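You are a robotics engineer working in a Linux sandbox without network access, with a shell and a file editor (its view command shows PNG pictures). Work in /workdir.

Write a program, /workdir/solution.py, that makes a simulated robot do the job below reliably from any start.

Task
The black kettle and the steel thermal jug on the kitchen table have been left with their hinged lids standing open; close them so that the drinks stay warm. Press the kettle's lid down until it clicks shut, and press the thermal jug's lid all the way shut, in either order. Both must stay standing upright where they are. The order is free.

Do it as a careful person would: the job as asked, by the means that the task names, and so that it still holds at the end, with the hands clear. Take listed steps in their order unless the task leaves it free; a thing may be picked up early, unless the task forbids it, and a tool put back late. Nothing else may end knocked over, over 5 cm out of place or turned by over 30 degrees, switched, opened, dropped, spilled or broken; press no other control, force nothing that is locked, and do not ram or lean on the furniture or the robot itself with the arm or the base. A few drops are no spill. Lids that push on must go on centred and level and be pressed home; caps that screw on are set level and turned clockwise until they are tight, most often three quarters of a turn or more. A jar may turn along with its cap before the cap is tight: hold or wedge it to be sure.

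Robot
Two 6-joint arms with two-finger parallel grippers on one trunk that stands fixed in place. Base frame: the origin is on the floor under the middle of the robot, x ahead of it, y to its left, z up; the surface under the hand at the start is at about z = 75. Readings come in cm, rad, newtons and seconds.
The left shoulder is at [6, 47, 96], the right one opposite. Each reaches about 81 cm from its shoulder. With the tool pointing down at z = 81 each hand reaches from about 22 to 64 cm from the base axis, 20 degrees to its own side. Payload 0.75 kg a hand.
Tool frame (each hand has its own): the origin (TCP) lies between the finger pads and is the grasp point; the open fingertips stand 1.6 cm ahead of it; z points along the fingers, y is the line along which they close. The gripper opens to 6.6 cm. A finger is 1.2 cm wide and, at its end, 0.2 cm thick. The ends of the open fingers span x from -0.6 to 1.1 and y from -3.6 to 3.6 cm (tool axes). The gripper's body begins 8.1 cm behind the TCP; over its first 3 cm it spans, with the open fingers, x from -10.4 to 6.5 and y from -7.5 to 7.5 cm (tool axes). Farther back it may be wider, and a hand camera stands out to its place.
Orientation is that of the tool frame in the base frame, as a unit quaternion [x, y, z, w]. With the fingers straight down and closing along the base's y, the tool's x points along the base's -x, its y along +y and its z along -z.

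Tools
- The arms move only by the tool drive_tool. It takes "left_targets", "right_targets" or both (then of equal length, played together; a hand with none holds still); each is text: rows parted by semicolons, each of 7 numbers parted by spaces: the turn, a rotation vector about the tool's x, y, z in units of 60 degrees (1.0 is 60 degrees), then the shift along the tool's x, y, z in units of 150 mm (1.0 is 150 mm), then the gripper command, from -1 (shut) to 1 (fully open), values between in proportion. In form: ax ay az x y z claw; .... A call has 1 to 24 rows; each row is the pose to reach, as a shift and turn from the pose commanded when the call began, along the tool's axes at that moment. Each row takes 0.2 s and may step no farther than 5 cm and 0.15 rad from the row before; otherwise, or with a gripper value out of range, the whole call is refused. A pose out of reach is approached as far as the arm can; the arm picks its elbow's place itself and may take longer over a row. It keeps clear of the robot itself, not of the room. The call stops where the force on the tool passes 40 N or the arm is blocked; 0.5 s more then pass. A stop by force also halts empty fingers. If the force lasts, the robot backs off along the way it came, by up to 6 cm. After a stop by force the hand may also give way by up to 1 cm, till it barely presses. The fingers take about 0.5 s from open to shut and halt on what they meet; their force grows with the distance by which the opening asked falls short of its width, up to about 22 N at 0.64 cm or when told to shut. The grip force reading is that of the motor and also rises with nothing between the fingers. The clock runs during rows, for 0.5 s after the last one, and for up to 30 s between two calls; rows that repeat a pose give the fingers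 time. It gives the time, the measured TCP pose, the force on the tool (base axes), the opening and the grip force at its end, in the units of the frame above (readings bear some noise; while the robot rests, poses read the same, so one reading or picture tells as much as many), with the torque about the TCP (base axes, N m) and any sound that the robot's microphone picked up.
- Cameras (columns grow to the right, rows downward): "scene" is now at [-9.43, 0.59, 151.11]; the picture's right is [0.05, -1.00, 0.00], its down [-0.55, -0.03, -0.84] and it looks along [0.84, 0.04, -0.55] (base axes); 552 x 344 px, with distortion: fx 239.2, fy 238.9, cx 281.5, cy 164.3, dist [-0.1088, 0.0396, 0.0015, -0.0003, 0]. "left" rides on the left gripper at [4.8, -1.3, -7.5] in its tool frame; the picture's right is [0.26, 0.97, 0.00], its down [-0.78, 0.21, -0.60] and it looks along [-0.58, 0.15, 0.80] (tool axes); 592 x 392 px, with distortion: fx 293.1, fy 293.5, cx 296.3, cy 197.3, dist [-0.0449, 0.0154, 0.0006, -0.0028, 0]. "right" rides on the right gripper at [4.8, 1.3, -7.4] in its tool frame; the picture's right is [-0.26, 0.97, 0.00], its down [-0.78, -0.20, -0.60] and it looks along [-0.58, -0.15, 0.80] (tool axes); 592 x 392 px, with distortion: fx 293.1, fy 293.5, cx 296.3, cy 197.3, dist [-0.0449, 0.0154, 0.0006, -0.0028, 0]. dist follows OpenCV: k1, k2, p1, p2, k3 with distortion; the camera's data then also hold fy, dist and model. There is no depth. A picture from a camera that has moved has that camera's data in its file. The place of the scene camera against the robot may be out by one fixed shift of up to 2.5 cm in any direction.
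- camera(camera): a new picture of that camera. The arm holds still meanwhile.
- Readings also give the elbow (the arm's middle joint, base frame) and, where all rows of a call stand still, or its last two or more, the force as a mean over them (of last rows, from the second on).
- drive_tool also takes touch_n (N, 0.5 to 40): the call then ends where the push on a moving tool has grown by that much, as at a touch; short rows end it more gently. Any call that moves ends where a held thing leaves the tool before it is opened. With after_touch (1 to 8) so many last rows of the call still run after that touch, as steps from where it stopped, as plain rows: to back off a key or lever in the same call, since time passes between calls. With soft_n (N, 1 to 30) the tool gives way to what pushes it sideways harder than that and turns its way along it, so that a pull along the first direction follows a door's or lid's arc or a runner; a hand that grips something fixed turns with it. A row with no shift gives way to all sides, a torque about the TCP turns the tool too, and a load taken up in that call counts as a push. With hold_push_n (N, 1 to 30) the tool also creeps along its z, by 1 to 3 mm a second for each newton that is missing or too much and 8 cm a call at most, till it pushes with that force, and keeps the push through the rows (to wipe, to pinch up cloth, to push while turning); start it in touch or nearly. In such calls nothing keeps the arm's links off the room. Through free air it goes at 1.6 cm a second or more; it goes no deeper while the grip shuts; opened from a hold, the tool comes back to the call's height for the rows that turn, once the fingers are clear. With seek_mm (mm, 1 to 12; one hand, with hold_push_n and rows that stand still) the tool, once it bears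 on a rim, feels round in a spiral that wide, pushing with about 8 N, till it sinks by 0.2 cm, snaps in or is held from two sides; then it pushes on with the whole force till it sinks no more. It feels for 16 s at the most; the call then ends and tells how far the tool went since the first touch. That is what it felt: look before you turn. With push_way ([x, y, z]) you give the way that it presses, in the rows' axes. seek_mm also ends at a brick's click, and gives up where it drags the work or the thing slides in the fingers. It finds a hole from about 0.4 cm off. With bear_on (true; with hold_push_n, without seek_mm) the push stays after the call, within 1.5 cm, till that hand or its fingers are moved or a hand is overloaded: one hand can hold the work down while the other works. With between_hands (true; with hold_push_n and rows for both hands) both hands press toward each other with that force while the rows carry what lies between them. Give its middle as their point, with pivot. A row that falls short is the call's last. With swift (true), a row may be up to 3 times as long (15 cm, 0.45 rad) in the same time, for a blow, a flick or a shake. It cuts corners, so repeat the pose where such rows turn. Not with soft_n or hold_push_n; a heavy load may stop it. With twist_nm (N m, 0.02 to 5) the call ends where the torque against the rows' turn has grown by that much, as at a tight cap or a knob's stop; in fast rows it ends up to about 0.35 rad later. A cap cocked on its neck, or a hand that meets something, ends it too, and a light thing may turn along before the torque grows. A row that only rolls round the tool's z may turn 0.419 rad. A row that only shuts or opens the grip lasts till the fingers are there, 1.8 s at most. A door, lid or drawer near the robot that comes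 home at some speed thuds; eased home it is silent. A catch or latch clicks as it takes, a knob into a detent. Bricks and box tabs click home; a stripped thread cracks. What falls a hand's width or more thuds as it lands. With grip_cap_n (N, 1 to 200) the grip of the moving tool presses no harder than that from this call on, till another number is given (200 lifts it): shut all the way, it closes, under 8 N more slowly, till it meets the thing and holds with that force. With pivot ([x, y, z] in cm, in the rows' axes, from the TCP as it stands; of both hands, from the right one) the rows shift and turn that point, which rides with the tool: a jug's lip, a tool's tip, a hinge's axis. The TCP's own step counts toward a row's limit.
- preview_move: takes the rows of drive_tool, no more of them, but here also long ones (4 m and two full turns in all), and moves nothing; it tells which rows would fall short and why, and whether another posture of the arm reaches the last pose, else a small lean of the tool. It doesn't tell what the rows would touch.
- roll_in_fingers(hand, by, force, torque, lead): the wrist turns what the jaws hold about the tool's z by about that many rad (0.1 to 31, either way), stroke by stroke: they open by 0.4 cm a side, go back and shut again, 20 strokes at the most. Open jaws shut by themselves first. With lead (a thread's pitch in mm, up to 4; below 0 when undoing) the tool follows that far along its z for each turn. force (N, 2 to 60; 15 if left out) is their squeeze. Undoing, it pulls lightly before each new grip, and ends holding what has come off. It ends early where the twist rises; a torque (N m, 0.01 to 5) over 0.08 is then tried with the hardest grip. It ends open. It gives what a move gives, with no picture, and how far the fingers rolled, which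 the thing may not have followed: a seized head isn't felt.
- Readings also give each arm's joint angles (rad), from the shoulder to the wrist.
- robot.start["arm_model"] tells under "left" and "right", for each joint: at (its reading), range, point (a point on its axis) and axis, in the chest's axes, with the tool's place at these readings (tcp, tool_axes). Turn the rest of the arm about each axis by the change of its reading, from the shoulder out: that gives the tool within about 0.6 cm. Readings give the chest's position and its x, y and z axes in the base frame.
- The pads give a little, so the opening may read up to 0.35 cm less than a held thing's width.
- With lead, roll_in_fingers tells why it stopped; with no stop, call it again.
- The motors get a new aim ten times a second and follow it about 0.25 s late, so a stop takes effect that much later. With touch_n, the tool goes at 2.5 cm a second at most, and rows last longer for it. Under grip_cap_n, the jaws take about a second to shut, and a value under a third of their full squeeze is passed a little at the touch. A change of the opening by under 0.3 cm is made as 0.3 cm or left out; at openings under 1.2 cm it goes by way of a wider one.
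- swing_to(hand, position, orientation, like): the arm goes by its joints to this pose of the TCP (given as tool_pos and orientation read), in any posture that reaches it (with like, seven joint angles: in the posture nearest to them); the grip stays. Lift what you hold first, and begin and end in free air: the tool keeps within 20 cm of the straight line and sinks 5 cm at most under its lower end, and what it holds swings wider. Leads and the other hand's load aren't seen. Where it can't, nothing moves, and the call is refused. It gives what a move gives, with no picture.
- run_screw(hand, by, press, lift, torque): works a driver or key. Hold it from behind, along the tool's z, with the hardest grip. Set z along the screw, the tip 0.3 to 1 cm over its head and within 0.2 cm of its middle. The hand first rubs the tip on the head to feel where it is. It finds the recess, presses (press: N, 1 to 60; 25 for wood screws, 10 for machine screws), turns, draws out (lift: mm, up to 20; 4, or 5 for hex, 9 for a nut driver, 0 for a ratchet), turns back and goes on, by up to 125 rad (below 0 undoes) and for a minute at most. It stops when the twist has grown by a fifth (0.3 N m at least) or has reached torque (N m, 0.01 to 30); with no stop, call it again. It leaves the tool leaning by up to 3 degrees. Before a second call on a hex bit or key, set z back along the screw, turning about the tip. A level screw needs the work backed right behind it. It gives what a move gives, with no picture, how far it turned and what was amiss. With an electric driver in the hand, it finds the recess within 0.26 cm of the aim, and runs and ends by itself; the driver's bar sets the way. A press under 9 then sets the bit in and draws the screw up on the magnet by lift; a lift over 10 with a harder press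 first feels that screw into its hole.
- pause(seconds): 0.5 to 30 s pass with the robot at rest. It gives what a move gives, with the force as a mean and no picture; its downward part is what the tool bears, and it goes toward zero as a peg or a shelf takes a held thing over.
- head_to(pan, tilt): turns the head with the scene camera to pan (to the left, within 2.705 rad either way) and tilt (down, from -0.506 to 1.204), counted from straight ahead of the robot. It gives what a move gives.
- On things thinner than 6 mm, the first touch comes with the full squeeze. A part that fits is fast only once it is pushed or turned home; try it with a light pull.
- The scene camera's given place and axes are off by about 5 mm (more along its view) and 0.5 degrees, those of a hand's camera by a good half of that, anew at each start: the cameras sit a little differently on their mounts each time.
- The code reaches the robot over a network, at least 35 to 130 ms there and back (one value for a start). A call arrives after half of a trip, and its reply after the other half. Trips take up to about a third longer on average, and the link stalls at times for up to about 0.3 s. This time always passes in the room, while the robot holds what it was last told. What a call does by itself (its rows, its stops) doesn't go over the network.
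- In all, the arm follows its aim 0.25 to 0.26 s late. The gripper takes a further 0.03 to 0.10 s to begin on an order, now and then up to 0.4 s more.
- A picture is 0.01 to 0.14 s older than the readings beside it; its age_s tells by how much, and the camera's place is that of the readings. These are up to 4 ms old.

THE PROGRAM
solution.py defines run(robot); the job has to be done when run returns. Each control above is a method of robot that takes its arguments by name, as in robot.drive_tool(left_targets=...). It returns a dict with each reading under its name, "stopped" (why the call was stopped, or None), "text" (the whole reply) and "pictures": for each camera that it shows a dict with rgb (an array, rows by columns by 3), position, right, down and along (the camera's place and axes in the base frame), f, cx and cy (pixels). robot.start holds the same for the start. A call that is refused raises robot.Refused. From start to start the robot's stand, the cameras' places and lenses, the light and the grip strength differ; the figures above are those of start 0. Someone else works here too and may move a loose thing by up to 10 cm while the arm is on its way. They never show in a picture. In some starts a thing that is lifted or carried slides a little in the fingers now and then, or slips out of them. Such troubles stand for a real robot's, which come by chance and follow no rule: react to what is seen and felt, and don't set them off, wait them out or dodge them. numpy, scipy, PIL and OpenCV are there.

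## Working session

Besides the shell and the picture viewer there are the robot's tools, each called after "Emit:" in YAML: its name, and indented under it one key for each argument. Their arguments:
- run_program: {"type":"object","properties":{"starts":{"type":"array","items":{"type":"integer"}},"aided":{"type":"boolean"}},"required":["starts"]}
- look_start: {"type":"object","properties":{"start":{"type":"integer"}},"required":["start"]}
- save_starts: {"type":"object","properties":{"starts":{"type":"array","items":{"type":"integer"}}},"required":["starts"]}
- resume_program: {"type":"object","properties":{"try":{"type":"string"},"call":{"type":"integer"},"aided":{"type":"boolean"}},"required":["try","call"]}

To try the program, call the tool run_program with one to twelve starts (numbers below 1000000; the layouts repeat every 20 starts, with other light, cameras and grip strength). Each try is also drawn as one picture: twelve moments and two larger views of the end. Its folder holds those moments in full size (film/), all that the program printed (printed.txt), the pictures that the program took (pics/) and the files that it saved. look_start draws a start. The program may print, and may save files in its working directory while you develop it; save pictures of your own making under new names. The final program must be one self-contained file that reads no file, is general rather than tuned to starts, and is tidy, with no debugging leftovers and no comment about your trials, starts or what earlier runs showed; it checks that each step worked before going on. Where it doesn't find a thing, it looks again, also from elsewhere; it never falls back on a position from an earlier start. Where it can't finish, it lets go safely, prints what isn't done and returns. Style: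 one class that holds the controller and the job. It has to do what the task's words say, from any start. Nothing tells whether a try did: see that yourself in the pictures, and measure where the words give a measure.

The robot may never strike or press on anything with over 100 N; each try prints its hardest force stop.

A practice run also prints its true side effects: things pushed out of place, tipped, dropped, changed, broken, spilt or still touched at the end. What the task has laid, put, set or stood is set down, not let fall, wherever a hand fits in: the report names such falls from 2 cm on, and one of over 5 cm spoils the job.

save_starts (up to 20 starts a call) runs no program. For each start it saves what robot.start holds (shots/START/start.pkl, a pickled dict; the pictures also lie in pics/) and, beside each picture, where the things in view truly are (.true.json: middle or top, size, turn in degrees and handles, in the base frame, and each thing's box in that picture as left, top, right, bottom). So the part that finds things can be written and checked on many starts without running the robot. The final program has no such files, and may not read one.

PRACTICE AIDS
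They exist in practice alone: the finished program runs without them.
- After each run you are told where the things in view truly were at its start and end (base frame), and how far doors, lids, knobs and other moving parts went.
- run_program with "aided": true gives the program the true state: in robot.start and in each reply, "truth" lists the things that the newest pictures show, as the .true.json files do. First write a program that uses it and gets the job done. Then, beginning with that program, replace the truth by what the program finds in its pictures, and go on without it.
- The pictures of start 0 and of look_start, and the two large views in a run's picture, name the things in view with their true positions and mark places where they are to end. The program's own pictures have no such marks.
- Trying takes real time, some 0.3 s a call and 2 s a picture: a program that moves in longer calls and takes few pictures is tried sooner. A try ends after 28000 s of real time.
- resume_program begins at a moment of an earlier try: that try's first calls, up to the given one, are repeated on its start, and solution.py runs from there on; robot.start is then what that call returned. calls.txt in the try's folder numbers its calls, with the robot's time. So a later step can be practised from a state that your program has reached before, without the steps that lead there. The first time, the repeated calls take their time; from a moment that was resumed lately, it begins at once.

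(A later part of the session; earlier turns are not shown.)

```bash
cd /workdir && cat runs/005_start3/printed.txt | cut -c1-200; for d in runs/005_*; do echo -n "$d: "; grep -n -E "HEARD|^force" $d/printed.txt | cut -d: -f2 | tr '\n' ' ' | cut -c1-200; echo; done
```

```text
lean 30 [ 0.97497958  0.52022445  0.70296513 -0.02652222  1.39466056  2.54256616]
MOVED biscuit [54.2, 3.1, 77.8] 68.0 [54.9, 4.8, 77.8] 68.0 15.5
MOVED biscuit [54.9, 4.8, 77.8] 68.0 [55.5, 6.4, 77.8] 68.0 15.5
MOVED biscuit [55.5, 6.4, 77.8] 68.0 [56.2, 8.0, 77.8] 68.0 15.5
MOVED biscuit [56.2, 8.0, 77.8] 68.0 [56.9, 9.6, 77.8] 68.0 15.5
MOVED biscuit [56.9, 9.6, 77.8] 68.0 [57.5, 11.2, 77.8] 68.0 15.5
MOVED biscuit [57.5, 11.2, 77.8] 68.0 [58.2, 12.8, 77.8] 68.0 15.5
MOVED biscuit [58.2, 12.8, 77.8] 68.0 [58.8, 14.4, 77.8] 68.0 15.5
MOVED biscuit [58.8, 14.4, 77.8] 68.0 [59.5, 16.1, 77.8] 68.0 15.5
MOVED biscuit [59.5, 16.1, 77.8] 68.0 [60.1, 17.7, 77.8] 68.0 15.5
right t 15.5 cmd [ 39.12   0.94 112.  ] at [ 39.17   0.65 112.19] dR [0.4 0.3 0. ] F [-15.2, -23.8, -16.2] stop None {}
MOVED biscuit [60.1, 17.7, 77.8] 68.0 [52.9, -0.1, 77.8] 68.0 None
MOVED biscuit [52.9, -0.1, 77.8] 68.0 [53.6, 1.5, 77.8] 68.0 None
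MOVED biscuit [53.6, 1.5, 77.8] 68.0 [54.2, 3.1, 77.8] 68.0 None
MOVED biscuit [54.2, 3.1, 77.8] 68.0 [54.9, 4.8, 77.8] 68.0 None
MOVED biscuit [54.9, 4.8, 77.8] 68.0 [55.5, 6.4, 77.8] 68.0 None
MOVED biscuit [55.5, 6.4, 77.8] 68.0 [56.2, 8.0, 77.8] 68.0 None
MOVED biscuit [56.2, 8.0, 77.8] 68.0 [56.9, 9.6, 77.8] 68.0 None
MOVED biscuit [56.9, 9.6, 77.8] 68.0 [57.5, 11.2, 77.8] 68.0 None
MOVED biscuit [57.5, 11.2, 77.8] 68.0 [58.2, 12.8, 77.8] 68.0 None
MOVED biscuit [58.2, 12.8, 77.8] 68.0 [58.8, 14.4, 77.8] 68.0 None
MOVED biscuit [58.8, 14.4, 77.8] 68.0 [52.9, -0.1, 77.8] 68.0 None
MOVED biscuit [52.9, -0.1, 77.8] 68.0 [53.6, 1.5, 77.8] 68.0 None
MOVED biscuit [53.6, 1.5, 77.8] 68.0 [54.2, 3.1, 77.8] 68.0 None
MOVED biscuit [54.2, 3.1, 77.8] 68.0 [54.9, 4.8, 77.8] 68.0 None
MOVED biscuit [54.9, 4.8, 77.8] 68.0 [55.5, 6.4, 77.8] 68.0 None
MOVED biscuit [55.5, 6.4, 77.8] 68.0 [56.2, 8.0, 77.8] 68.0 None
MOVED biscuit [56.2, 8.0, 77.8] 68.0 [56.9, 9.6, 77.8] 68.0 None
MOVED biscuit [56.9, 9.6, 77.8] 68.0 [57.5, 11.2, 77.8] 68.0 None
MOVED biscuit [57.5, 11.2, 77.8] 68.0 [58.2, 12.8, 77.8] 68.0 None
MOVED biscuit [58.2, 12.8, 77.8] 68.0 [58.8, 14.4, 77.8] 68.0 None
MOVED biscuit [58.8, 14.4, 77.8] 68.0 [52.9, -0.1, 77.8] 68.0 16.7
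MOVED biscuit [52.9, -0.1, 77.8] 68.0 [53.6, 1.5, 77.8] 68.0 16.7
MOVED biscuit [53.6, 1.5, 77.8] 68.0 [54.2, 3.1, 77.8] 68.0 16.7
MOVED biscuit [54.2, 3.1, 77.8] 68.0 [54.9, 4.8, 77.8] 68.0 16.7
MOVED biscuit [54.9, 4.8, 77.8] 68.0 [55.5, 6.4, 77.8] 68.0 16.7
MOVED biscuit [55.5, 6.4, 77.8] 68.0 [56.2, 8.0, 77.8] 68.0 16.7
MOVED biscuit [56.2, 8.0, 77.8] 68.0 [56.9, 9.6, 77.8] 68.0 16.7
MOVED biscuit [56.9, 9.6, 77.8] 68.0 [57.5, 11.2, 77.8] 68.0 16.7
MOVED biscuit [57.5, 11.2, 77.8] 68.0 [58.2, 12.8, 77.8] 68.0 16.7
MOVED biscuit [58.2, 12.8, 77.8] 68.0 [58.8, 14.4, 77.8] 68.0 16.7
right t 16.7 cmd [ 39.12   0.94 105.68] at [ 39.43   1.17 104.12] dR [-1.5  0.9  0. ] F [16.2, 23.4, 8.1] stop None {}
MOVED biscuit [58.8, 14.4, 77.8] 68.0 [52.9, -0.1, 77.8] 68.0 None
MOVED biscuit [52.9, -0.1, 77.8] 68.0 [53.6, 1.5, 77.8] 68.0 None
MOVED biscuit [53.6, 1.5, 77.8] 68.0 [54.2, 3.1, 77.8] 68.0 None
MOVED biscuit [54.2, 3.1, 77.8] 68.0 [54.9, 4.8, 77.8] 68.0 None
MOVED biscuit [54.9, 4.8, 77.8] 68.0 [55.5, 6.4, 77.8] 68.0 None
MOVED biscuit [55.5, 6.4, 77.8] 68.0 [56.2, 8.0, 77.8] 68.0 None
MOVED biscuit [56.2, 8.0, 77.8] 68.0 [56.9, 9.6, 77.8] 68.0 None
MOVED biscuit [56.9, 9.6, 77.8] 68.0 [57.5, 11.2, 77.8] 68.0 None
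MOVED biscuit [57.5, 11.2, 77.8] 68.0 [58.2, 12.8, 77.8] 68.0 None
MOVED biscuit [58.2, 12.8, 77.8] 68.0 [58.8, 14.4, 77.8] 68.0 None
     kettle lid 81.9 [[39.5, -6.7, 85.2], 90.0, 0]
MOVED biscuit [58.8, 14.4, 77.8] 68.0 [52.9, -0.1, 77.8] 68.0 18.7
MOVED biscuit [52.9, -0.1, 77.8] 68.0 [53.6, 1.5, 77.8] 68.0 18.7
MOVED biscuit [53.6, 1.5, 77.8] 68.0 [54.2, 3.1, 77.8] 68.0 18.7
MOVED biscuit [54.2, 3.1, 77.8] 68.0 [54.9, 4.8, 77.8] 68.0 18.7
MOVED biscuit [54.9, 4.8, 77.8] 68.0 [55.5, 6.4, 77.8] 68.0 18.7
MOVED biscuit [55.5, 6.4, 77.8] 68.0 [56.2, 8.0, 77.8] 68.0 18.7
MOVED biscuit [56.2, 8.0, 77.8] 68.0 [56.9, 9.6, 77.8] 68.0 18.7
MOVED biscuit [56.9, 9.6, 77.8] 68.0 [57.5, 11.2, 77.8] 68.0 18.7
MOVED biscuit [57.5, 11.2, 77.8] 68.0 [58.2, 12.8, 77.8] 68.0 18.7
MOVED biscuit [58.2, 12.8, 77.8] 68.0 [58.8, 14.4, 77.8] 68.0 18.7
right t 18.7 cmd [ 39.12  -3.52 105.04] at [ 39.26  -3.25 103.75] dR [-1.4  0.8  0. ] F [13.8, 18.6, 5.4] stop None {}
     kettle lid 2.6 [[39.5, -6.7, 85.2], 90.0, 0]
MOVED biscuit [58.8, 14.4, 77.8] 68.0 [52.9, -0.1, 77.8] 68.0 20.9
MOVED biscuit [52.9, -0.1, 77.8] 68.0 [53.6, 1.5, 77.8] 68.0 20.9
MOVED biscuit [53.6, 1.5, 77.8] 68.0 [54.2, 3.1, 77.8] 68.0 20.9
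MOVED biscuit [54.2, 3.1, 77.8] 68.0 [54.9, 4.8, 77.8] 68.0 20.9
MOVED biscuit [54.9, 4.8, 77.8] 68.0 [55.5, 6.4, 77.8] 68.0 20.9
MOVED biscuit [55.5, 6.4, 77.8] 68.0 [56.2, 8.0, 77.8] 68.0 20.9
MOVED biscuit [56.2, 8.0, 77.8] 68.0 [56.9, 9.6, 77.8] 68.0 20.9
MOVED biscuit [56.9, 9.6, 77.8] 68.0 [57.5, 11.2, 77.8] 68.0 20.9
MOVED biscuit [57.5, 11.2, 77.8] 68.0 [58.2, 12.8, 77.8] 68.0 20.9
right t 20.9 cmd [ 39.12  -8.5  103.26] at [ 39.15  -8.22 102.28] dR [-0.9  0.8  0. ] F [12.1, 15.8, 4.0] stop None {}
     kettle lid 2.6 [[39.5, -6.7, 85.2], 90.0, 0]
MOVED biscuit [58.2, 12.8, 77.8] 68.0 [52.9, -0.1, 77.8] 68.0 None
MOVED biscuit [52.9, -0.1, 77.8] 68.0 [53.6, 1.5, 77.8] 68.0 None
MOVED biscuit [53.6, 1.5, 77.8] 68.0 [54.2, 3.1, 77.8] 68.0 None
MOVED biscuit [54.2, 3.1, 77.8] 68.0 [54.9, 4.8, 77.8] 68.0 None
MOVED biscuit [54.9, 4.8, 77.8] 68.0 [55.5, 6.4, 77.8] 68.0 None
MOVED biscuit [55.5, 6.4, 77.8] 68.0 [56.2, 8.0, 77.8] 68.0 None
MOVED biscuit [56.2, 8.0, 77.8] 68.0 [56.9, 9.6, 77.8] 68.0 None
MOVED biscuit [56.9, 9.6, 77.8] 68.0 [57.5, 11.2, 77.8] 68.0 None
MOVED biscuit [57.5, 11.2, 77.8] 68.0 [58.2, 12.8, 77.8] 68.0 None
MOVED biscuit [58.2, 12.8, 77.8] 68.0 [52.9, -0.1, 77.8] 68.0 23.1
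MOVED biscuit [52.9, -0.1, 77.8] 68.0 [53.6, 1.5, 77.8] 68.0 23.1
MOVED biscuit [53.6, 1.5, 77.8] 68.0 [54.2, 3.1, 77.8] 68.0 23.1
MOVED biscuit [54.2, 3.1, 77.8] 68.0 [54.9, 4.8, 77.8] 68.0 23.1
MOVED biscuit [54.9, 4.8, 77.8] 68.0 [55.5, 6.4, 77.8] 68.0 23.1
MOVED biscuit [55.5, 6.4, 77.8] 68.0 [56.2, 8.0, 77.8] 68.0 23.1
MOVED biscuit [56.2, 8.0, 77.8] 68.0 [56.9, 9.6, 77.8] 68.0 23.1
MOVED biscuit [56.9, 9.6, 77.8] 68.0 [57.5, 11.2, 77.8] 68.0 23.1
MOVED biscuit [57.5, 11.2, 77.8] 68.0 [58.2, 12.8, 77.8] 68.0 23.1
right t 23.1 cmd [ 39.12 -11.34  99.11] at [ 39.12 -10.87  99.33] dR [ 0.5  0.1 -0.2] F [9.8, 13.5, 8.3] stop None {}
     kettle lid 2.0 [[39.5, -6.7, 85.2], 90.0, 0]
MOVED biscuit [58.2, 12.8, 77.8] 68.0 [52.9, -0.1, 77.8] 68.0 27.7
MOVED biscuit [52.9, -0.1, 77.8] 68.0 [53.6, 1.5, 77.8] 68.0 27.7
MOVED biscuit [53.6, 1.5, 77.8] 68.0 [54.2, 3.1, 77.8] 68.0 27.7
MOVED biscuit [54.2, 3.1, 77.8] 68.0 [54.9, 4.8, 77.8] 68.0 27.7
MOVED biscuit [54.9, 4.8, 77.8] 68.0 [55.5, 6.4, 77.8] 68.0 27.7
MOVED biscuit [55.5, 6.4, 77.8] 68.0 [56.2, 8.0, 77.8] 68.0 27.7
MOVED biscuit [56.2, 8.0, 77.8] 68.0 [56.9, 9.6, 77.8] 68.0 27.7
MOVED biscuit [56.9, 9.6, 77.8] 68.0 [57.5, 11.2, 77.8] 68.0 27.7
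MOVED biscuit [57.5, 11.2, 77.8] 68.0 [58.2, 12.8, 77.8] 68.0 27.7
HEARD click
right t 27.7 cmd [ 39.12 -11.69  97.1 ] at [ 39.2  -10.98  99.05] dR [ 2.5 -1.2 -0.4] F [5.4, 8.6, 20.2] stop None {}
     kettle lid -0.0 [[39.7, -6.6, 85.1], 90.0, 0]
MOVED biscuit [58.2, 12.8, 77.8] 68.0 [52.9, -0.1, 77.8] 68.0 29.8
MOVED biscuit [52.9, -0.1, 77.8] 68.0 [53.6, 1.5, 77.8] 68.0 29.8
MOVED biscuit [53.6, 1.5, 77.8] 68.0 [54.2, 3.1, 77.8] 68.0 29.8
MOVED biscuit [54.2, 3.1, 77.8] 68.0 [54.9, 4.8, 77.8] 68.0 29.8
MOVED biscuit [54.9, 4.8, 77.8] 68.0 [55.5, 6.4, 77.8] 68.0 29.8
MOVED biscuit [55.5, 6.4, 77.8] 68.0 [56.2, 8.0, 77.8] 68.0 29.8
MOVED biscuit [56.2, 8.0, 77.8] 68.0 [56.9, 9.6, 77.8] 68.0 29.8
MOVED biscuit [56.9, 9.6, 77.8] 68.0 [57.5, 11.2, 77.8] 68.0 29.8
MOVED biscuit [57.5, 11.2, 77.8] 68.0 [58.2, 12.8, 77.8] 68.0 29.8
right t 29.8 cmd [ 39.12 -11.69  97.1 ] at [ 39.13 -11.08  99.04] dR [ 2.3 -1.  -0.5] F [3.8, 8.8, 15.7] stop None {}
force 6
     kettle lid -0.0 [[39.7, -6.6, 85.2], 90.0, 0]
MOVED biscuit [58.2, 12.8, 77.8] 68.0 [52.9, -0.1, 77.8] 68.0 32.0
MOVED biscuit [52.9, -0.1, 77.8] 68.0 [53.6, 1.5, 77.8] 68.0 32.0
MOVED biscuit [53.6, 1.5, 77.8] 68.0 [54.2, 3.1, 77.8] 68.0 32.0
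MOVED biscuit [54.2, 3.1, 77.8] 68.0 [54.9, 4.8, 77.8] 68.0 32.0
MOVED biscuit [54.9, 4.8, 77.8] 68.0 [55.5, 6.4, 77.8] 68.0 32.0
MOVED biscuit [55.5, 6.4, 77.8] 68.0 [56.2, 8.0, 77.8] 68.0 32.0
MOVED biscuit [56.2, 8.0, 77.8] 68.0 [56.9, 9.6, 77.8] 68.0 32.0
MOVED biscuit [56.9, 9.6, 77.8] 68.0 [57.5, 11.2, 77.8] 68.0 32.0
MOVED biscuit [57.5, 11.2, 77.8] 68.0 [58.2, 12.8, 77.8] 68.0 32.0
right t 32.0 cmd [ 39.13 -11.08  99.04] at [ 39.15 -11.08  99.04] dR [ 0.1 -0.1 -0. ] F [4.1, 7.8, 16.3] stop None {}
force 9
     kettle lid -0.0 [[39.7, -6.6, 85.2], 90.0, 0]
MOVED biscuit [58.2, 12.8, 77.8] 68.0 [52.9, -0.1, 77.8] 68.0 34.1
MOVED biscuit [52.9, -0.1, 77.8] 68.0 [53.6, 1.5, 77.8] 68.0 34.1
MOVED biscuit [53.6, 1.5, 77.8] 68.0 [54.2, 3.1, 77.8] 68.0 34.1
MOVED biscuit [54.2, 3.1, 77.8] 68.0 [54.9, 4.8, 77.8] 68.0 34.1
MOVED biscuit [54.9, 4.8, 77.8] 68.0 [55.5, 6.4, 77.8] 68.0 34.1
MOVED biscuit [55.5, 6.4, 77.8] 68.0 [56.2, 8.0, 77.8] 68.0 34.1
MOVED biscuit [56.2, 8.0, 77.8] 68.0 [56.9, 9.6, 77.8] 68.0 34.1
MOVED biscuit [56.9, 9.6, 77.8] 68.0 [57.5, 11.2, 77.8] 68.0 34.1
MOVED biscuit [57.5, 11.2, 77.8] 68.0 [58.2, 12.8, 77.8] 68.0 34.1
right t 34.1 cmd [ 39.15 -11.08  99.04] at [ 39.18 -11.08  99.05] dR [ 0.2 -0.2 -0.1] F [3.3, 7.0, 19.7] stop None {}
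force 12
     kettle lid -0.0 [[39.7, -6.6, 85.1], 90.0, 0]
MOVED biscuit [58.2, 12.8, 77.8] 68.0 [52.9, -0.1, 77.8] 68.0 36.3
MOVED biscuit [52.9, -0.1, 77.8] 68.0 [53.6, 1.5, 77.8] 68.0 36.3
MOVED biscuit [53.6, 1.5, 77.8] 68.0 [54.2, 3.1, 77.8] 68.0 36.3
MOVED biscuit [54.2, 3.1, 77.8] 68.0 [54.9, 4.8, 77.8] 68.0 36.3
MOVED biscuit [54.9, 4.8, 77.8] 68.0 [55.5, 6.4, 77.8] 68.0 36.3
MOVED biscuit [55.5, 6.4, 77.8] 68.0 [56.2, 8.0, 77.8] 68.0 36.3
MOVED biscuit [56.2, 8.0, 77.8] 68.0 [56.9, 9.6, 77.8] 68.0 36.3
MOVED biscuit [56.9, 9.6, 77.8] 68.0 [57.5, 11.2, 77.8] 68.0 36.3
MOVED biscuit [57.5, 11.2, 77.8] 68.0 [58.2, 12.8, 77.8] 68.0 36.3
right t 36.3 cmd [ 39.18 -11.08  99.05] at [ 39.28 -11.    99.04] dR [ 0.6 -0.4 -0.1] F [4.0, 7.7, 24.4] stop None {}
force 16
     kettle lid -0.0 [[39.8, -6.5, 85.1], 90.0, 0]
MOVED biscuit [58.2, 12.8, 77.8] 68.0 [52.9, -0.1, 77.8] 68.0 37.5
MOVED biscuit [52.9, -0.1, 77.8] 68.0 [53.6, 1.5, 77.8] 68.0 37.5
MOVED biscuit [53.6, 1.5, 77.8] 68.0 [54.2, 3.1, 77.8] 68.0 37.5
MOVED biscuit [54.2, 3.1, 77.8] 68.0 [54.9, 4.8, 77.8] 68.0 37.5
MOVED biscuit [54.9, 4.8, 77.8] 68.0 [55.6, 6.4, 77.8] 68.0 37.5
MOVED biscuit [55.6, 6.4, 77.8] 68.0 [56.2, 8.0, 77.8] 68.0 37.5
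MOVED biscuit [56.2, 8.0, 77.8] 68.0 [56.9, 9.6, 77.8] 68.0 37.5
MOVED biscuit [56.9, 9.6, 77.8] 68.0 [57.5, 11.2, 77.8] 68.0 37.5
MOVED biscuit [57.5, 11.2, 77.8] 68.0 [58.2, 12.8, 77.8] 68.0 37.5
right t 37.5 cmd [ 39.28 -11.    99.04] at [ 39.35 -10.98  99.15] dR [ 0.2 -0.3  0. ] F [1.8, 1.2, 4.5] stop stopped in row 3 (right hand): the force on the tool passed its limit at 40 N (the readings
force 20
     kettle lid -0.0 [[39.8, -6.4, 85.2], 91.0, 0]
MOVED biscuit [58.2, 12.8, 77.8] 68.0 [52.9, -0.1, 77.8] 68.0 39.0
MOVED biscuit [52.9, -0.1, 77.8] 68.0 [53.6, 1.5, 77.8] 68.0 39.0
MOVED biscuit [53.6, 1.5, 77.8] 68.0 [54.2, 3.1, 77.8] 68.0 39.0
MOVED biscuit [54.2, 3.1, 77.8] 68.0 [54.9, 4.8, 77.8] 68.0 39.0
MOVED biscuit [54.9, 4.8, 77.8] 68.0 [55.6, 6.4, 77.8] 68.0 39.0
MOVED biscuit [55.6, 6.4, 77.8] 68.0 [56.2, 8.0, 77.8] 68.0 39.0
MOVED biscuit [56.2, 8.0, 77.8] 68.0 [56.9, 9.6, 77.8] 68.0 39.0
MOVED biscuit [56.9, 9.6, 77.8] 68.0 [57.5, 11.2, 77.8] 68.0 39.0
right t 39.0 cmd [ 39.35 -10.98 112.  ] at [ 39.23 -11.17 111.74] dR [-0.  0. -0.] F [-8.3, -10.0, -10.8] stop None {}
     kettle lid -0.0 [[39.8, -6.4, 85.2], 91.0, 0]
MOVED biscuit [57.5, 11.2, 77.8] 68.0 [52.9, -0.1, 77.8] 68.0 42.4
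MOVED biscuit [52.9, -0.1, 77.8] 68.0 [54.2, 3.1, 77.8] 68.0 47.2
MOVED biscuit [54.2, 3.1, 77.8] 68.0 [53.6, 1.5, 77.8] 68.0 47.2
MOVED biscuit [53.6, 1.5, 77.8] 68.0 [54.9, 4.8, 77.8] 68.0 47.2
MOVED biscuit [54.9, 4.8, 77.8] 68.0 [52.9, -0.1, 77.8] 68.0 47.2
MOVED biscuit [52.9, -0.1, 77.8] 68.0 [55.6, 6.4, 77.8] 68.0 47.2
MOVED biscuit [55.6, 6.4, 77.8] 68.0 [56.2, 8.0, 77.8] 68.0 47.2
MOVED biscuit [56.2, 8.0, 77.8] 68.0 [56.9, 9.6, 77.8] 68.0 47.2
MOVED biscuit [56.9, 9.6, 77.8] 68.0 [57.5, 11.2, 77.8] 68.0 47.2
MOVED biscuit [57.5, 11.2, 77.8] 68.0 [58.2, 12.8, 77.8] 68.0 47.2
MOVED biscuit [58.2, 12.8, 77.8] 68.0 [54.2, 3.1, 77.8] 68.0 None
MOVED biscuit [54.2, 3.1, 77.8] 68.0 [53.6, 1.5, 77.8] 68.0 None
MOVED biscuit [53.6, 1.5, 77.8] 68.0 [54.9, 4.8, 77.8] 68.0 None
MOVED biscuit [54.9, 4.8, 77.8] 68.0 [52.9, -0.1, 77.8] 68.0 None
MOVED biscuit [52.9, -0.1, 77.8] 68.0 [55.6, 6.4, 77.8] 68.0 None
MOVED biscuit [55.6, 6.4, 77.8] 68.0 [56.2, 8.0, 77.8] 68.0 None
MOVED biscuit [56.2, 8.0, 77.8] 68.0 [56.9, 9.6, 77.8] 68.0 None
MOVED biscuit [56.9, 9.6, 77.8] 68.0 [57.5, 11.2, 77.8] 68.0 None
MOVED biscuit [57.5, 11.2, 77.8] 68.0 [58.2, 12.8, 77.8] 68.0 None
MOVED biscuit [58.2, 12.8, 77.8] 68.0 [54.2, 3.1, 77.8] 68.0 None
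MOVED biscuit [54.2, 3.1, 77.8] 68.0 [53.6, 1.5, 77.8] 68.0 None
MOVED biscuit [53.6, 1.5, 77.8] 68.0 [54.9, 4.8, 77.8] 68.0 None
MOVED biscuit [54.9, 4.8, 77.8] 68.0 [52.9, -0.1, 77.8] 68.0 None
MOVED biscuit [52.9, -0.1, 77.8] 68.0 [55.6, 6.4, 77.8] 68.0 None
MOVED biscuit [55.6, 6.4, 77.8] 68.0 [56.2, 8.0, 77.8] 68.0 None
MOVED biscuit [56.2, 8.0, 77.8] 68.0 [56.9, 9.6, 77.8] 68.0 None
MOVED biscuit [56.9, 9.6, 77.8] 68.0 [57.5, 11.2, 77.8] 68.0 None
MOVED biscuit [57.5, 11.2, 77.8] 68.0 [58.2, 12.8, 77.8] 68.0 None
MOVED biscuit [58.2, 12.8, 77.8] 68.0 [56.9, 9.6, 77.8] 68.0 49.1
MOVED biscuit [56.9, 9.6, 77.8] 68.0 [56.2, 8.0, 77.8] 68.0 49.1
MOVED biscuit [56.2, 8.0, 77.8] 68.0 [57.5, 11.2, 77.8] 68.0 49.1
MOVED biscuit [57.5, 11.2, 77.8] 68.0 [55.6, 6.4, 77.8] 68.0 49.1
MOVED biscuit [55.6, 6.4, 77.8] 68.0 [58.2, 12.8, 77.8] 68.0 49.1
MOVED biscuit [58.2, 12.8, 77.8] 68.0 [54.9, 4.8, 77.8] 68.0 49.1
MOVED biscuit [54.9, 4.8, 77.8] 68.0 [58.8, 14.4, 77.8] 68.0 49.1
MOVED biscuit [58.8, 14.4, 77.8] 68.0 [54.2, 3.1, 77.8] 68.0 49.1
MOVED biscuit [54.2, 3.1, 77.8] 68.0 [59.5, 16.1, 77.8] 68.0 49.1
MOVED biscuit [59.5, 16.1, 77.8] 68.0 [53.6, 1.5, 77.8] 68.0 49.1
MOVED biscuit [53.6, 1.5, 77.8] 68.0 [60.1, 17.7, 77.8] 68.0 49.1
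MOVED biscuit [60.1, 17.7, 77.8] 68.0 [56.2, 8.0, 77.8] 68.0 None
MOVED biscuit [56.2, 8.0, 77.8] 68.0 [55.6, 6.4, 77.8] 68.0 None
MOVED biscuit [55.6, 6.4, 77.8] 68.0 [54.9, 4.8, 77.8] 68.0 None
MOVED biscuit [54.9, 4.8, 77.8] 68.0 [58.8, 14.4, 77.8] 68.0 None
MOVED biscuit [58.8, 14.4, 77.8] 68.0 [54.2, 3.1, 77.8] 68.0 None
MOVED biscuit [54.2, 3.1, 77.8] 68.0 [59.5, 16.1, 77.8] 68.0 None
MOVED biscuit [59.5, 16.1, 77.8] 68.0 [53.6, 1.5, 77.8] 68.0 None
MOVED biscuit [53.6, 1.5, 77.8] 68.0 [60.1, 17.7, 77.8] 68.0 None
MOVED biscuit [60.1, 17.7, 77.8] 68.0 [52.9, -0.1, 77.8] 68.0 None
MOVED biscuit [52.9, -0.1, 77.8] 68.0 [60.8, 19.3, 77.8] 68.0 None
MOVED biscuit [60.8, 19.3, 77.8] 68.0 [56.2, 8.0, 77.8] 68.0 None
MOVED biscuit [56.2, 8.0, 77.8] 68.0 [55.6, 6.4, 77.8] 68.0 None
MOVED biscuit [55.6, 6.4, 77.8] 68.0 [54.9, 4.8, 77.8] 68.0 None
MOVED biscuit [54.9, 4.8, 77.8] 68.0 [58.8, 14.4, 77.8] 68.0 None
MOVED biscuit [58.8, 14.4, 77.8] 68.0 [54.2, 3.1, 77.8] 68.0 None
MOVED biscuit [54.2, 3.1, 77.8] 68.0 [59.5, 16.1, 77.8] 68.0 None
MOVED biscuit [59.5, 16.1, 77.8] 68.0 [53.6, 1.5, 77.8] 68.0 None
MOVED biscuit [53.6, 1.5, 77.8] 68.0 [60.1, 17.7, 77.8] 68.0 None
MOVED biscuit [60.1, 17.7, 77.8] 68.0 [52.9, -0.1, 77.8] 68.0 None
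MOVED biscuit [52.9, -0.1, 77.8] 68.0 [60.8, 19.3, 77.8] 68.0 None
lean 5 [ 0.61047586  0.29156989  0.97892695  0.00484527  1.78431189 -1.27535889]
MOVED biscuit [60.8, 19.3, 77.8] 68.0 [58.8, 14.4, 77.8] 68.0 52.0
MOVED biscuit [58.8, 14.4, 77.8] 68.0 [59.5, 16.1, 77.8] 68.0 52.0
MOVED biscuit [59.5, 16.1, 77.8] 68.0 [60.1, 17.7, 77.8] 68.0 52.0
MOVED biscuit [60.1, 17.7, 77.8] 68.0 [60.8, 19.3, 77.8] 68.0 52.0
MOVED biscuit [60.8, 19.3, 77.8] 68.0 [56.2, 8.0, 77.8] 68.0 52.0
MOVED biscuit [56.2, 8.0, 77.8] 68.0 [55.6, 6.4, 77.8] 68.0 52.0
MOVED biscuit [55.6, 6.4, 77.8] 68.0 [54.9, 4.8, 77.8] 68.0 52.0
MOVED biscuit [54.9, 4.8, 77.8] 68.0 [54.2, 3.1, 77.8] 68.0 52.0
MOVED biscuit [54.2, 3.1, 77.8] 68.0 [53.6, 1.5, 77.8] 68.0 52.0
left t 52.0 cmd [ 42.58  21.3  112.  ] at [ 42.58  21.25 111.71] dR [-0.   0.4  0.5] F [-16.4, 9.9, -12.1] stop None {}
MOVED biscuit [53.6, 1.5, 77.8] 68.0 [58.8, 14.4, 77.8] 68.0 None
MOVED biscuit [58.8, 14.4, 77.8] 68.0 [59.5, 16.1, 77.8] 68.0 None
MOVED biscuit [59.5, 16.1, 77.8] 68.0 [58.2, 12.8, 77.8] 68.0 None
MOVED biscuit [58.2, 12.8, 77.8] 68.0 [60.1, 17.7, 77.8] 68.0 None
MOVED biscuit [60.1, 17.7, 77.8] 68.0 [57.5, 11.2, 77.8] 68.0 None
MOVED biscuit [57.5, 11.2, 77.8] 68.0 [60.8, 19.3, 77.8] 68.0 None
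MOVED biscuit [60.8, 19.3, 77.8] 68.0 [56.9, 9.6, 77.8] 68.0 None
MOVED biscuit [56.9, 9.6, 77.8] 68.0 [56.2, 8.0, 77.8] 68.0 None
MOVED biscuit [56.2, 8.0, 77.8] 68.0 [55.6, 6.4, 77.8] 68.0 None
MOVED biscuit [55.6, 6.4, 77.8] 68.0 [54.9, 4.8, 77.8] 68.0 None
MOVED biscuit [54.9, 4.8, 77.8] 68.0 [54.2, 3.1, 77.8] 68.0 None
MOVED biscuit [54.2, 3.1, 77.8] 68.0 [58.8, 14.4, 77.8] 68.0 None
MOVED biscuit [58.8, 14.4, 77.8] 68.0 [59.5, 16.1, 77.8] 68.0 None
MOVED biscuit [59.5, 16.1, 77.8] 68.0 [58.2, 12.8, 77.8] 68.0 None
MOVED biscuit [58.2, 12.8, 77.8] 68.0 [60.1, 17.7, 77.8] 68.0 None
MOVED biscuit [60.1, 17.7, 77.8] 68.0 [57.5, 11.2, 77.8] 68.0 None
MOVED biscuit [57.5, 11.2, 77.8] 68.0 [60.8, 19.3, 77.8] 68.0 None
MOVED biscuit [60.8, 19.3, 77.8] 68.0 [56.9, 9.6, 77.8] 68.0 None
MOVED biscuit [56.9, 9.6, 77.8] 68.0 [56.2, 8.0, 77.8] 68.0 None
MOVED biscuit [56.2, 8.0, 77.8] 68.0 [55.6, 6.4, 77.8] 68.0 None
MOVED biscuit [55.6, 6.4, 77.8] 68.0 [54.9, 4.8, 77.8] 68.0 None
MOVED biscuit [54.9, 4.8, 77.8] 68.0 [54.2, 3.1, 77.8] 68.0 None
MOVED biscuit [54.2, 3.1, 77.8] 68.0 [58.8, 14.4, 77.8] 68.0 53.2
MOVED biscuit [58.8, 14.4, 77.8] 68.0 [58.2, 12.8, 77.8] 68.0 53.2
MOVED biscuit [58.2, 12.8, 77.8] 68.0 [59.5, 16.1, 77.8] 68.0 53.2
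MOVED biscuit [59.5, 16.1, 77.8] 68.0 [57.5, 11.2, 77.8] 68.0 53.2
MOVED biscuit [57.5, 11.2, 77.8] 68.0 [60.1, 17.7, 77.8] 68.0 53.2
MOVED biscuit [60.1, 17.7, 77.8] 68.0 [56.9, 9.6, 77.8] 68.0 53.2
MOVED biscuit [56.9, 9.6, 77.8] 68.0 [60.8, 19.3, 77.8] 68.0 53.2
MOVED biscuit [60.8, 19.3, 77.8] 68.0 [56.2, 8.0, 77.8] 68.0 53.2
MOVED biscuit [56.2, 8.0, 77.8] 68.0 [55.6, 6.4, 77.8] 68.0 53.2
MOVED biscuit [55.6, 6.4, 77.8] 68.0 [54.9, 4.8, 77.8] 68.0 53.2
MOVED biscuit [54.9, 4.8, 77.8] 68.0 [54.2, 3.1, 77.8] 68.0 53.2
left t 53.2 cmd [ 42.58  21.3  103.74] at [ 42.84  21.05 102.38] dR [1.  2.  0.5] F [16.3, -11.3, 4.1] stop None {}
MOVED biscuit [54.2, 3.1, 77.8] 68.0 [58.8, 14.4, 77.8] 68.0 None
MOVED biscuit [58.8, 14.4, 77.8] 68.0 [59.5, 16.1, 77.8] 68.0 None
MOVED biscuit [59.5, 16.1, 77.8] 68.0 [58.2, 12.8, 77.8] 68.0 None
MOVED biscuit [58.2, 12.8, 77.8] 68.0 [57.5, 11.2, 77.8] 68.0 None
MOVED biscuit [57.5, 11.2, 77.8] 68.0 [60.1, 17.7, 77.8] 68.0 None
MOVED biscuit [60.1, 17.7, 77.8] 68.0 [56.9, 9.6, 77.8] 68.0 None
MOVED biscuit [56.9, 9.6, 77.8] 68.0 [60.8, 19.3, 77.8] 68.0 None
MOVED biscuit [60.8, 19.3, 77.8] 68.0 [56.2, 8.0, 77.8] 68.0 None
MOVED biscuit [56.2, 8.0, 77.8] 68.0 [55.6, 6.4, 77.8] 68.0 None
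MOVED biscuit [55.6, 6.4, 77.8] 68.0 [54.9, 4.8, 77.8] 68.0 None
MOVED biscuit [54.9, 4.8, 77.8] 68.0 [54.2, 3.1, 77.8] 68.0 None
     jug lid 75.0 [[41.1, 16.3, 84.0], 72.0, 0]
MOVED biscuit [54.2, 3.1, 77.8] 68.0 [57.5, 11.2, 77.8] 68.0 55.2
MOVED biscuit [57.5, 11.2, 77.8] 68.0 [56.9, 9.6, 77.8] 68.0 55.2
MOVED biscuit [56.9, 9.6, 77.8] 68.0 [58.2, 12.8, 77.8] 68.0 55.2
MOVED biscuit [58.2, 12.8, 77.8] 68.0 [56.2, 8.0, 77.8] 68.0 55.2
MOVED biscuit [56.2, 8.0, 77.8] 68.0 [58.8, 14.4, 77.8] 68.0 55.2
MOVED biscuit [58.8, 14.4, 77.8] 68.0 [55.6, 6.4, 77.8] 68.0 55.2
MOVED biscuit [55.6, 6.4, 77.8] 68.0 [59.5, 16.1, 77.8] 68.0 55.2
MOVED biscuit [59.5, 16.1, 77.8] 68.0 [54.9, 4.8, 77.8] 68.0 55.2
MOVED biscuit [54.9, 4.8, 77.8] 68.0 [60.1, 17.7, 77.8] 68.0 55.2
MOVED biscuit [60.1, 17.7, 77.8] 68.0 [54.2, 3.1, 77.8] 68.0 55.2
MOVED biscuit [54.2, 3.1, 77.8] 68.0 [60.8, 19.3, 77.8] 68.0 55.2
MOVED biscuit [60.8, 19.3, 77.8] 68.0 [53.6, 1.5, 77.8] 68.0 55.2
left t 55.2 cmd [ 41.23  17.17 102.58] at [ 41.02  17.36 102.27] dR [0.2 0.9 0.4] F [-12.0, 11.4, -4.8] stop None {}
     jug lid 74.2 [[41.1, 16.3, 84.0], 72.0, 0]
MOVED biscuit [53.6, 1.5, 77.8] 68.0 [56.2, 8.0, 77.8] 68.0 57.4
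MOVED biscuit [56.2, 8.0, 77.8] 68.0 [55.6, 6.4, 77.8] 68.0 57.4
MOVED biscuit [55.6, 6.4, 77.8] 68.0 [56.9, 9.6, 77.8] 68.0 57.4
MOVED biscuit [56.9, 9.6, 77.8] 68.0 [54.9, 4.8, 77.8] 68.0 57.4
MOVED biscuit [54.9, 4.8, 77.8] 68.0 [57.5, 11.2, 77.8] 68.0 57.4
MOVED biscuit [57.5, 11.2, 77.8] 68.0 [54.2, 3.1, 77.8] 68.0 57.4
MOVED biscuit [54.2, 3.1, 77.8] 68.0 [53.6, 1.5, 77.8] 68.0 57.4
MOVED biscuit [53.6, 1.5, 77.8] 68.0 [58.2, 12.8, 77.8] 68.0 57.4
MOVED biscuit [58.2, 12.8, 77.8] 68.0 [52.9, -0.1, 77.8] 68.0 57.4
MOVED biscuit [52.9, -0.1, 77.8] 68.0 [58.8, 14.4, 77.8] 68.0 57.4
MOVED biscuit [58.8, 14.4, 77.8] 68.0 [59.5, 16.1, 77.8] 68.0 57.4
left t 57.4 cmd [ 40.07  13.61 100.78] at [ 39.97  13.79 100.61] dR [0.1 0.8 0.3] F [-8.9, 10.1, -1.6] stop None {}
     jug lid 44.4 [[41.1, 16.3, 84.0], 72.0, 0]
MOVED biscuit [59.5, 16.1, 77.8] 68.0 [56.2, 8.0, 77.8] 68.0 None
MOVED biscuit [56.2, 8.0, 77.8] 68.0 [55.6, 6.4, 77.8] 68.0 None
MOVED biscuit [55.6, 6.4, 77.8] 68.0 [56.9, 9.6, 77.8] 68.0 None
MOVED biscuit [56.9, 9.6, 77.8] 68.0 [54.9, 4.8, 77.8] 68.0 None
MOVED biscuit [54.9, 4.8, 77.8] 68.0 [57.5, 11.2, 77.8] 68.0 None
MOVED biscuit [57.5, 11.2, 77.8] 68.0 [54.2, 3.1, 77.8] 68.0 None
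MOVED biscuit [54.2, 3.1, 77.8] 68.0 [53.6, 1.5, 77.8] 68.0 None
MOVED biscuit [53.6, 1.5, 77.8] 68.0 [58.2, 12.8, 77.8] 68.0 None
MOVED biscuit [58.2, 12.8, 77.8] 68.0 [52.9, -0.1, 77.8] 68.0 None
MOVED biscuit [52.9, -0.1, 77.8] 68.0 [58.8, 14.4, 77.8] 68.0 None
MOVED biscuit [58.8, 14.4, 77.8] 68.0 [59.5, 16.1, 77.8] 68.0 None
MOVED biscuit [59.5, 16.1, 77.8] 68.0 [54.9, 4.8, 77.8] 68.0 59.6
MOVED biscuit [54.9, 4.8, 77.8] 68.0 [54.3, 3.1, 77.8] 68.0 59.6
MOVED biscuit [54.3, 3.1, 77.8] 68.0 [55.6, 6.4, 77.8] 68.0 59.6
MOVED biscuit [55.6, 6.4, 77.8] 68.0 [53.6, 1.5, 77.8] 68.0 59.6
MOVED biscuit [53.6, 1.5, 77.8] 68.0 [56.2, 8.0, 77.8] 68.0 59.6
MOVED biscuit [56.2, 8.0, 77.8] 68.0 [52.9, -0.1, 77.8] 68.0 59.6
MOVED biscuit [52.9, -0.1, 77.8] 68.0 [56.9, 9.6, 77.8] 68.0 59.6
MOVED biscuit [56.9, 9.6, 77.8] 68.0 [57.5, 11.2, 77.8] 68.0 59.6
MOVED biscuit [57.5, 11.2, 77.8] 68.0 [58.2, 12.8, 77.8] 68.0 59.6
MOVED biscuit [58.2, 12.8, 77.8] 68.0 [58.8, 14.4, 77.8] 68.0 59.6
left t 59.6 cmd [39.28 11.2  96.67] at [39.28 11.07 96.9 ] dR [-0.3  0.4  0.5] F [2.5, -1.8, 5.6] stop None {}
     jug lid 10.4 [[41.1, 16.3, 84.0], 72.0, 0]
MOVED biscuit [58.8, 14.4, 77.8] 68.0 [54.9, 4.8, 77.8] 68.0 64.2
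MOVED biscuit [54.9, 4.8, 77.8] 68.0 [54.3, 3.1, 77.8] 68.0 64.2
MOVED biscuit [54.3, 3.1, 77.8] 68.0 [55.6, 6.4, 77.8] 68.0 64.2
MOVED biscuit [55.6, 6.4, 77.8] 68.0 [53.6, 1.5, 77.8] 68.0 64.2
MOVED biscuit [53.6, 1.5, 77.8] 68.0 [56.2, 8.0, 77.8] 68.0 64.2
MOVED biscuit [56.2, 8.0, 77.8] 68.0 [52.9, -0.1, 77.8] 68.0 64.2
MOVED biscuit [52.9, -0.1, 77.8] 68.0 [56.9, 9.6, 77.8] 68.0 64.2
MOVED biscuit [56.9, 9.6, 77.8] 68.0 [57.5, 11.2, 77.8] 68.0 64.2
MOVED biscuit [57.5, 11.2, 77.8] 68.0 [58.2, 12.8, 77.8] 68.0 64.2
MOVED biscuit [58.2, 12.8, 77.8] 68.0 [58.8, 14.4, 77.8] 68.0 64.2
left t 64.2 cmd [39.2  10.96 94.73] at [39.27 10.72 95.35] dR [-0.7  0.   0.3] F [3.3, -2.6, 10.7] stop None {}
     jug lid -0.0 [[41.2, 16.2, 84.0], 72.0, 0]
MOVED biscuit [58.8, 14.4, 77.8] 68.0 [54.9, 4.8, 77.8] 68.0 66.3
MOVED biscuit [54.9, 4.8, 77.8] 68.0 [54.3, 3.1, 77.8] 68.0 66.3
MOVED biscuit [54.3, 3.1, 77.8] 68.0 [55.6, 6.4, 77.8] 68.0 66.3
MOVED biscuit [55.6, 6.4, 77.8] 68.0 [53.6, 1.5, 77.8] 68.0 66.3
MOVED biscuit [53.6, 1.5, 77.8] 68.0 [56.2, 8.0, 77.8] 68.0 66.3
MOVED biscuit [56.2, 8.0, 77.8] 68.0 [52.9, -0.1, 77.8] 68.0 66.3
MOVED biscuit [52.9, -0.1, 77.8] 68.0 [56.9, 9.6, 77.8] 68.0 66.3
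MOVED biscuit [56.9, 9.6, 77.8] 68.0 [57.5, 11.2, 77.8] 68.0 66.3
MOVED biscuit [57.5, 11.2, 77.8] 68.0 [58.2, 12.8, 77.8] 68.0 66.3
MOVED biscuit [58.2, 12.8, 77.8] 68.0 [58.8, 14.4, 77.8] 68.0 66.3
left t 66.3 cmd [39.2  10.96 94.73] at [39.29 10.68 95.33] dR [-0.7 -0.1  0.4] F [0.3, 0.0, 11.0] stop None {}
force 3
     jug lid -0.0 [[41.2, 16.2, 84.0], 73.0, 0]
MOVED biscuit [58.8, 14.4, 77.8] 68.0 [54.9, 4.8, 77.8] 68.0 68.5
MOVED biscuit [54.9, 4.8, 77.8] 68.0 [54.3, 3.1, 77.8] 68.0 68.5
MOVED biscuit [54.3, 3.1, 77.8] 68.0 [55.6, 6.4, 77.8] 68.0 68.5
MOVED biscuit [55.6, 6.4, 77.8] 68.0 [53.6, 1.5, 77.8] 68.0 68.5
MOVED biscuit [53.6, 1.5, 77.8] 68.0 [56.2, 8.0, 77.8] 68.0 68.5
MOVED biscuit [56.2, 8.0, 77.8] 68.0 [52.9, -0.1, 77.8] 68.0 68.5
MOVED biscuit [52.9, -0.1, 77.8] 68.0 [56.9, 9.6, 77.8] 68.0 68.5
MOVED biscuit [56.9, 9.6, 77.8] 68.0 [57.5, 11.2, 77.8] 68.0 68.5
MOVED biscuit [57.5, 11.2, 77.8] 68.0 [58.2, 12.8, 77.8] 68.0 68.5
MOVED biscuit [58.2, 12.8, 77.8] 68.0 [58.8, 14.4, 77.8] 68.0 68.5
left t 68.5 cmd [39.29 10.68 95.33] at [39.28 10.68 95.31] dR [0. 0. 0.] F [-0.3, -0.7, 9.1] stop None {}
force 6
     jug lid -0.0 [[41.2, 16.2, 84.0], 73.0, 0]
MOVED biscuit [58.8, 14.4, 77.8] 68.0 [54.9, 4.8, 77.8] 68.0 70.2
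MOVED biscuit [54.9, 4.8, 77.8] 68.0 [54.3, 3.1, 77.8] 68.0 70.2
MOVED biscuit [54.3, 3.1, 77.8] 68.0 [55.6, 6.4, 77.8] 68.0 70.2
MOVED biscuit [55.6, 6.4, 77.8] 68.0 [53.6, 1.5, 77.8] 68.0 70.2
MOVED biscuit [53.6, 1.5, 77.8] 68.0 [56.2, 8.0, 77.8] 68.0 70.2
MOVED biscuit [56.2, 8.0, 77.8] 68.0 [53.0, -0.1, 77.8] 68.0 70.2
MOVED biscuit [53.0, -0.1, 77.8] 68.0 [56.9, 9.6, 77.8] 68.0 70.2
MOVED biscuit [56.9, 9.6, 77.8] 68.0 [57.5, 11.2, 77.8] 68.0 70.2
MOVED biscuit [57.5, 11.2, 77.8] 68.0 [58.2, 12.8, 77.8] 68.0 70.2
MOVED biscuit [58.2, 12.8, 77.8] 68.0 [58.8, 14.4, 77.8] 68.0 70.2
MOVED biscuit [58.8, 14.4, 77.8] 68.0 [59.5, 16.1, 77.8] 68.0 70.2
left t 70.2 cmd [ 39.28  10.68 112.  ] at [ 39.33  10.68 111.23] dR [ 0.9  0.7 -0.1] F [-15.4, 17.4, -13.9] stop None {}
     jug lid -0.0 [[41.2, 16.2, 84.0], 72.0, 0]
MOVED biscuit [59.5, 16.1, 77.8] 68.0 [53.6, 1.5, 77.8] 68.0 74.0
MOVED biscuit [53.6, 1.5, 77.8] 68.0 [54.3, 3.1, 77.8] 68.0 74.0
MOVED biscuit [54.3, 3.1, 77.8] 68.0 [53.0, -0.1, 77.8] 68.0 74.0
MOVED biscuit [53.0, -0.1, 77.8] 68.0 [54.9, 4.8, 77.8] 68.0 74.0
MOVED biscuit [54.9, 4.8, 77.8] 68.0 [55.6, 6.4, 77.8] 68.0 74.0
MOVED biscuit [55.6, 6.4, 77.8] 68.0 [56.2, 8.0, 77.8] 68.0 74.0
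MOVED biscuit [56.2, 8.0, 77.8] 68.0 [56.9, 9.6, 77.8] 68.0 74.0
MOVED biscuit [56.9, 9.6, 77.8] 68.0 [57.5, 11.2, 77.8] 68.0 74.0
MOVED biscuit [57.5, 11.2, 77.8] 68.0 [58.2, 12.8, 77.8] 68.0 74.0
MOVED biscuit [58.2, 12.8, 77.8] 68.0 [58.8, 14.4, 77.8] 68.0 74.0
MOVED biscuit [58.8, 14.4, 77.8] 68.0 [53.6, 1.5, 77.8] 68.0 None
MOVED biscuit [53.6, 1.5, 77.8] 68.0 [54.3, 3.1, 77.8] 68.0 None
MOVED biscuit [54.3, 3.1, 77.8] 68.0 [53.0, -0.1, 77.8] 68.0 None
MOVED biscuit [53.0, -0.1, 77.8] 68.0 [54.9, 4.8, 77.8] 68.0 None
MOVED biscuit [54.9, 4.8, 77.8] 68.0 [55.6, 6.4, 77.8] 68.0 None
MOVED biscuit [55.6, 6.4, 77.8] 68.0 [56.2, 8.0, 77.8] 68.0 None
MOVED biscuit [56.2, 8.0, 77.8] 68.0 [56.9, 9.6, 77.8] 68.0 None
MOVED biscuit [56.9, 9.6, 77.8] 68.0 [57.5, 11.2, 77.8] 68.0 None
MOVED biscuit [57.5, 11.2, 77.8] 68.0 [58.2, 12.8, 77.8] 68.0 None
MOVED biscuit [58.2, 12.8, 77.8] 68.0 [58.8, 14.4, 77.8] 68.0 None
MOVED biscuit [58.8, 14.4, 77.8] 68.0 [53.6, 1.5, 77.8] 68.0 None
MOVED biscuit [53.6, 1.5, 77.8] 68.0 [54.3, 3.1, 77.8] 68.0 None
MOVED biscuit [54.3, 3.1, 77.8] 68.0 [53.0, -0.1, 77.8] 68.0 None
MOVED biscuit [53.0, -0.1, 77.8] 68.0 [54.9, 4.8, 77.8] 68.0 None
MOVED biscuit [54.9, 4.8, 77.8] 68.0 [55.6, 6.4, 77.8] 68.0 None
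MOVED biscuit [55.6, 6.4, 77.8] 68.0 [56.2, 8.0, 77.8] 68.0 None
MOVED biscuit [56.2, 8.0, 77.8] 68.0 [56.9, 9.6, 77.8] 68.0 None
MOVED biscuit [56.9, 9.6, 77.8] 68.0 [57.5, 11.2, 77.8] 68.0 None
MOVED biscuit [57.5, 11.2, 77.8] 68.0 [58.2, 12.8, 77.8] 68.0 None
MOVED biscuit [58.2, 12.8, 77.8] 68.0 [58.8, 14.4, 77.8] 68.0 None
runs/005_start0: HEARD click force 6 force 9 force 12 force 16 force 20 HEARD thud force 3 force 6 

runs/005_start1: HEARD click force 6 force 9 force 12 force 16 force 20 HEARD thud force 3 force 6 

runs/005_start10: HEARD click force 6 force 9 force 12 force 16 force 20 force 3 force 6 

runs/005_start11: HEARD click force 6 force 9 force 12 force 16 force 20 force 3 force 6 

runs/005_start12: force 6 force 9 HEARD click force 12 force 3 force 6 

runs/005_start3: HEARD click force 6 force 9 force 12 force 16 force 20 force 3 force 6 

runs/005_start4: HEARD click force 6 force 9 force 12 force 16 force 20 HEARD thud force 3 force 6 

runs/005_start5: HEARD click force 6 force 9 force 12 force 16 force 20 HEARD thud force 3 force 6 

runs/005_start6: force 6 force 9 HEARD click force 12 HEARD thud force 3 force 6 

runs/005_start7: HEARD click force 6 force 9 force 12 force 16 force 20 HEARD thud force 3 force 6 

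runs/005_start8: HEARD click force 6 force 9 force 12 force 16 force 20 force 3 force 6 

runs/005_start9: force 6 force 9 force 12 HEARD click force 16 HEARD thud force 3 force 6 
```

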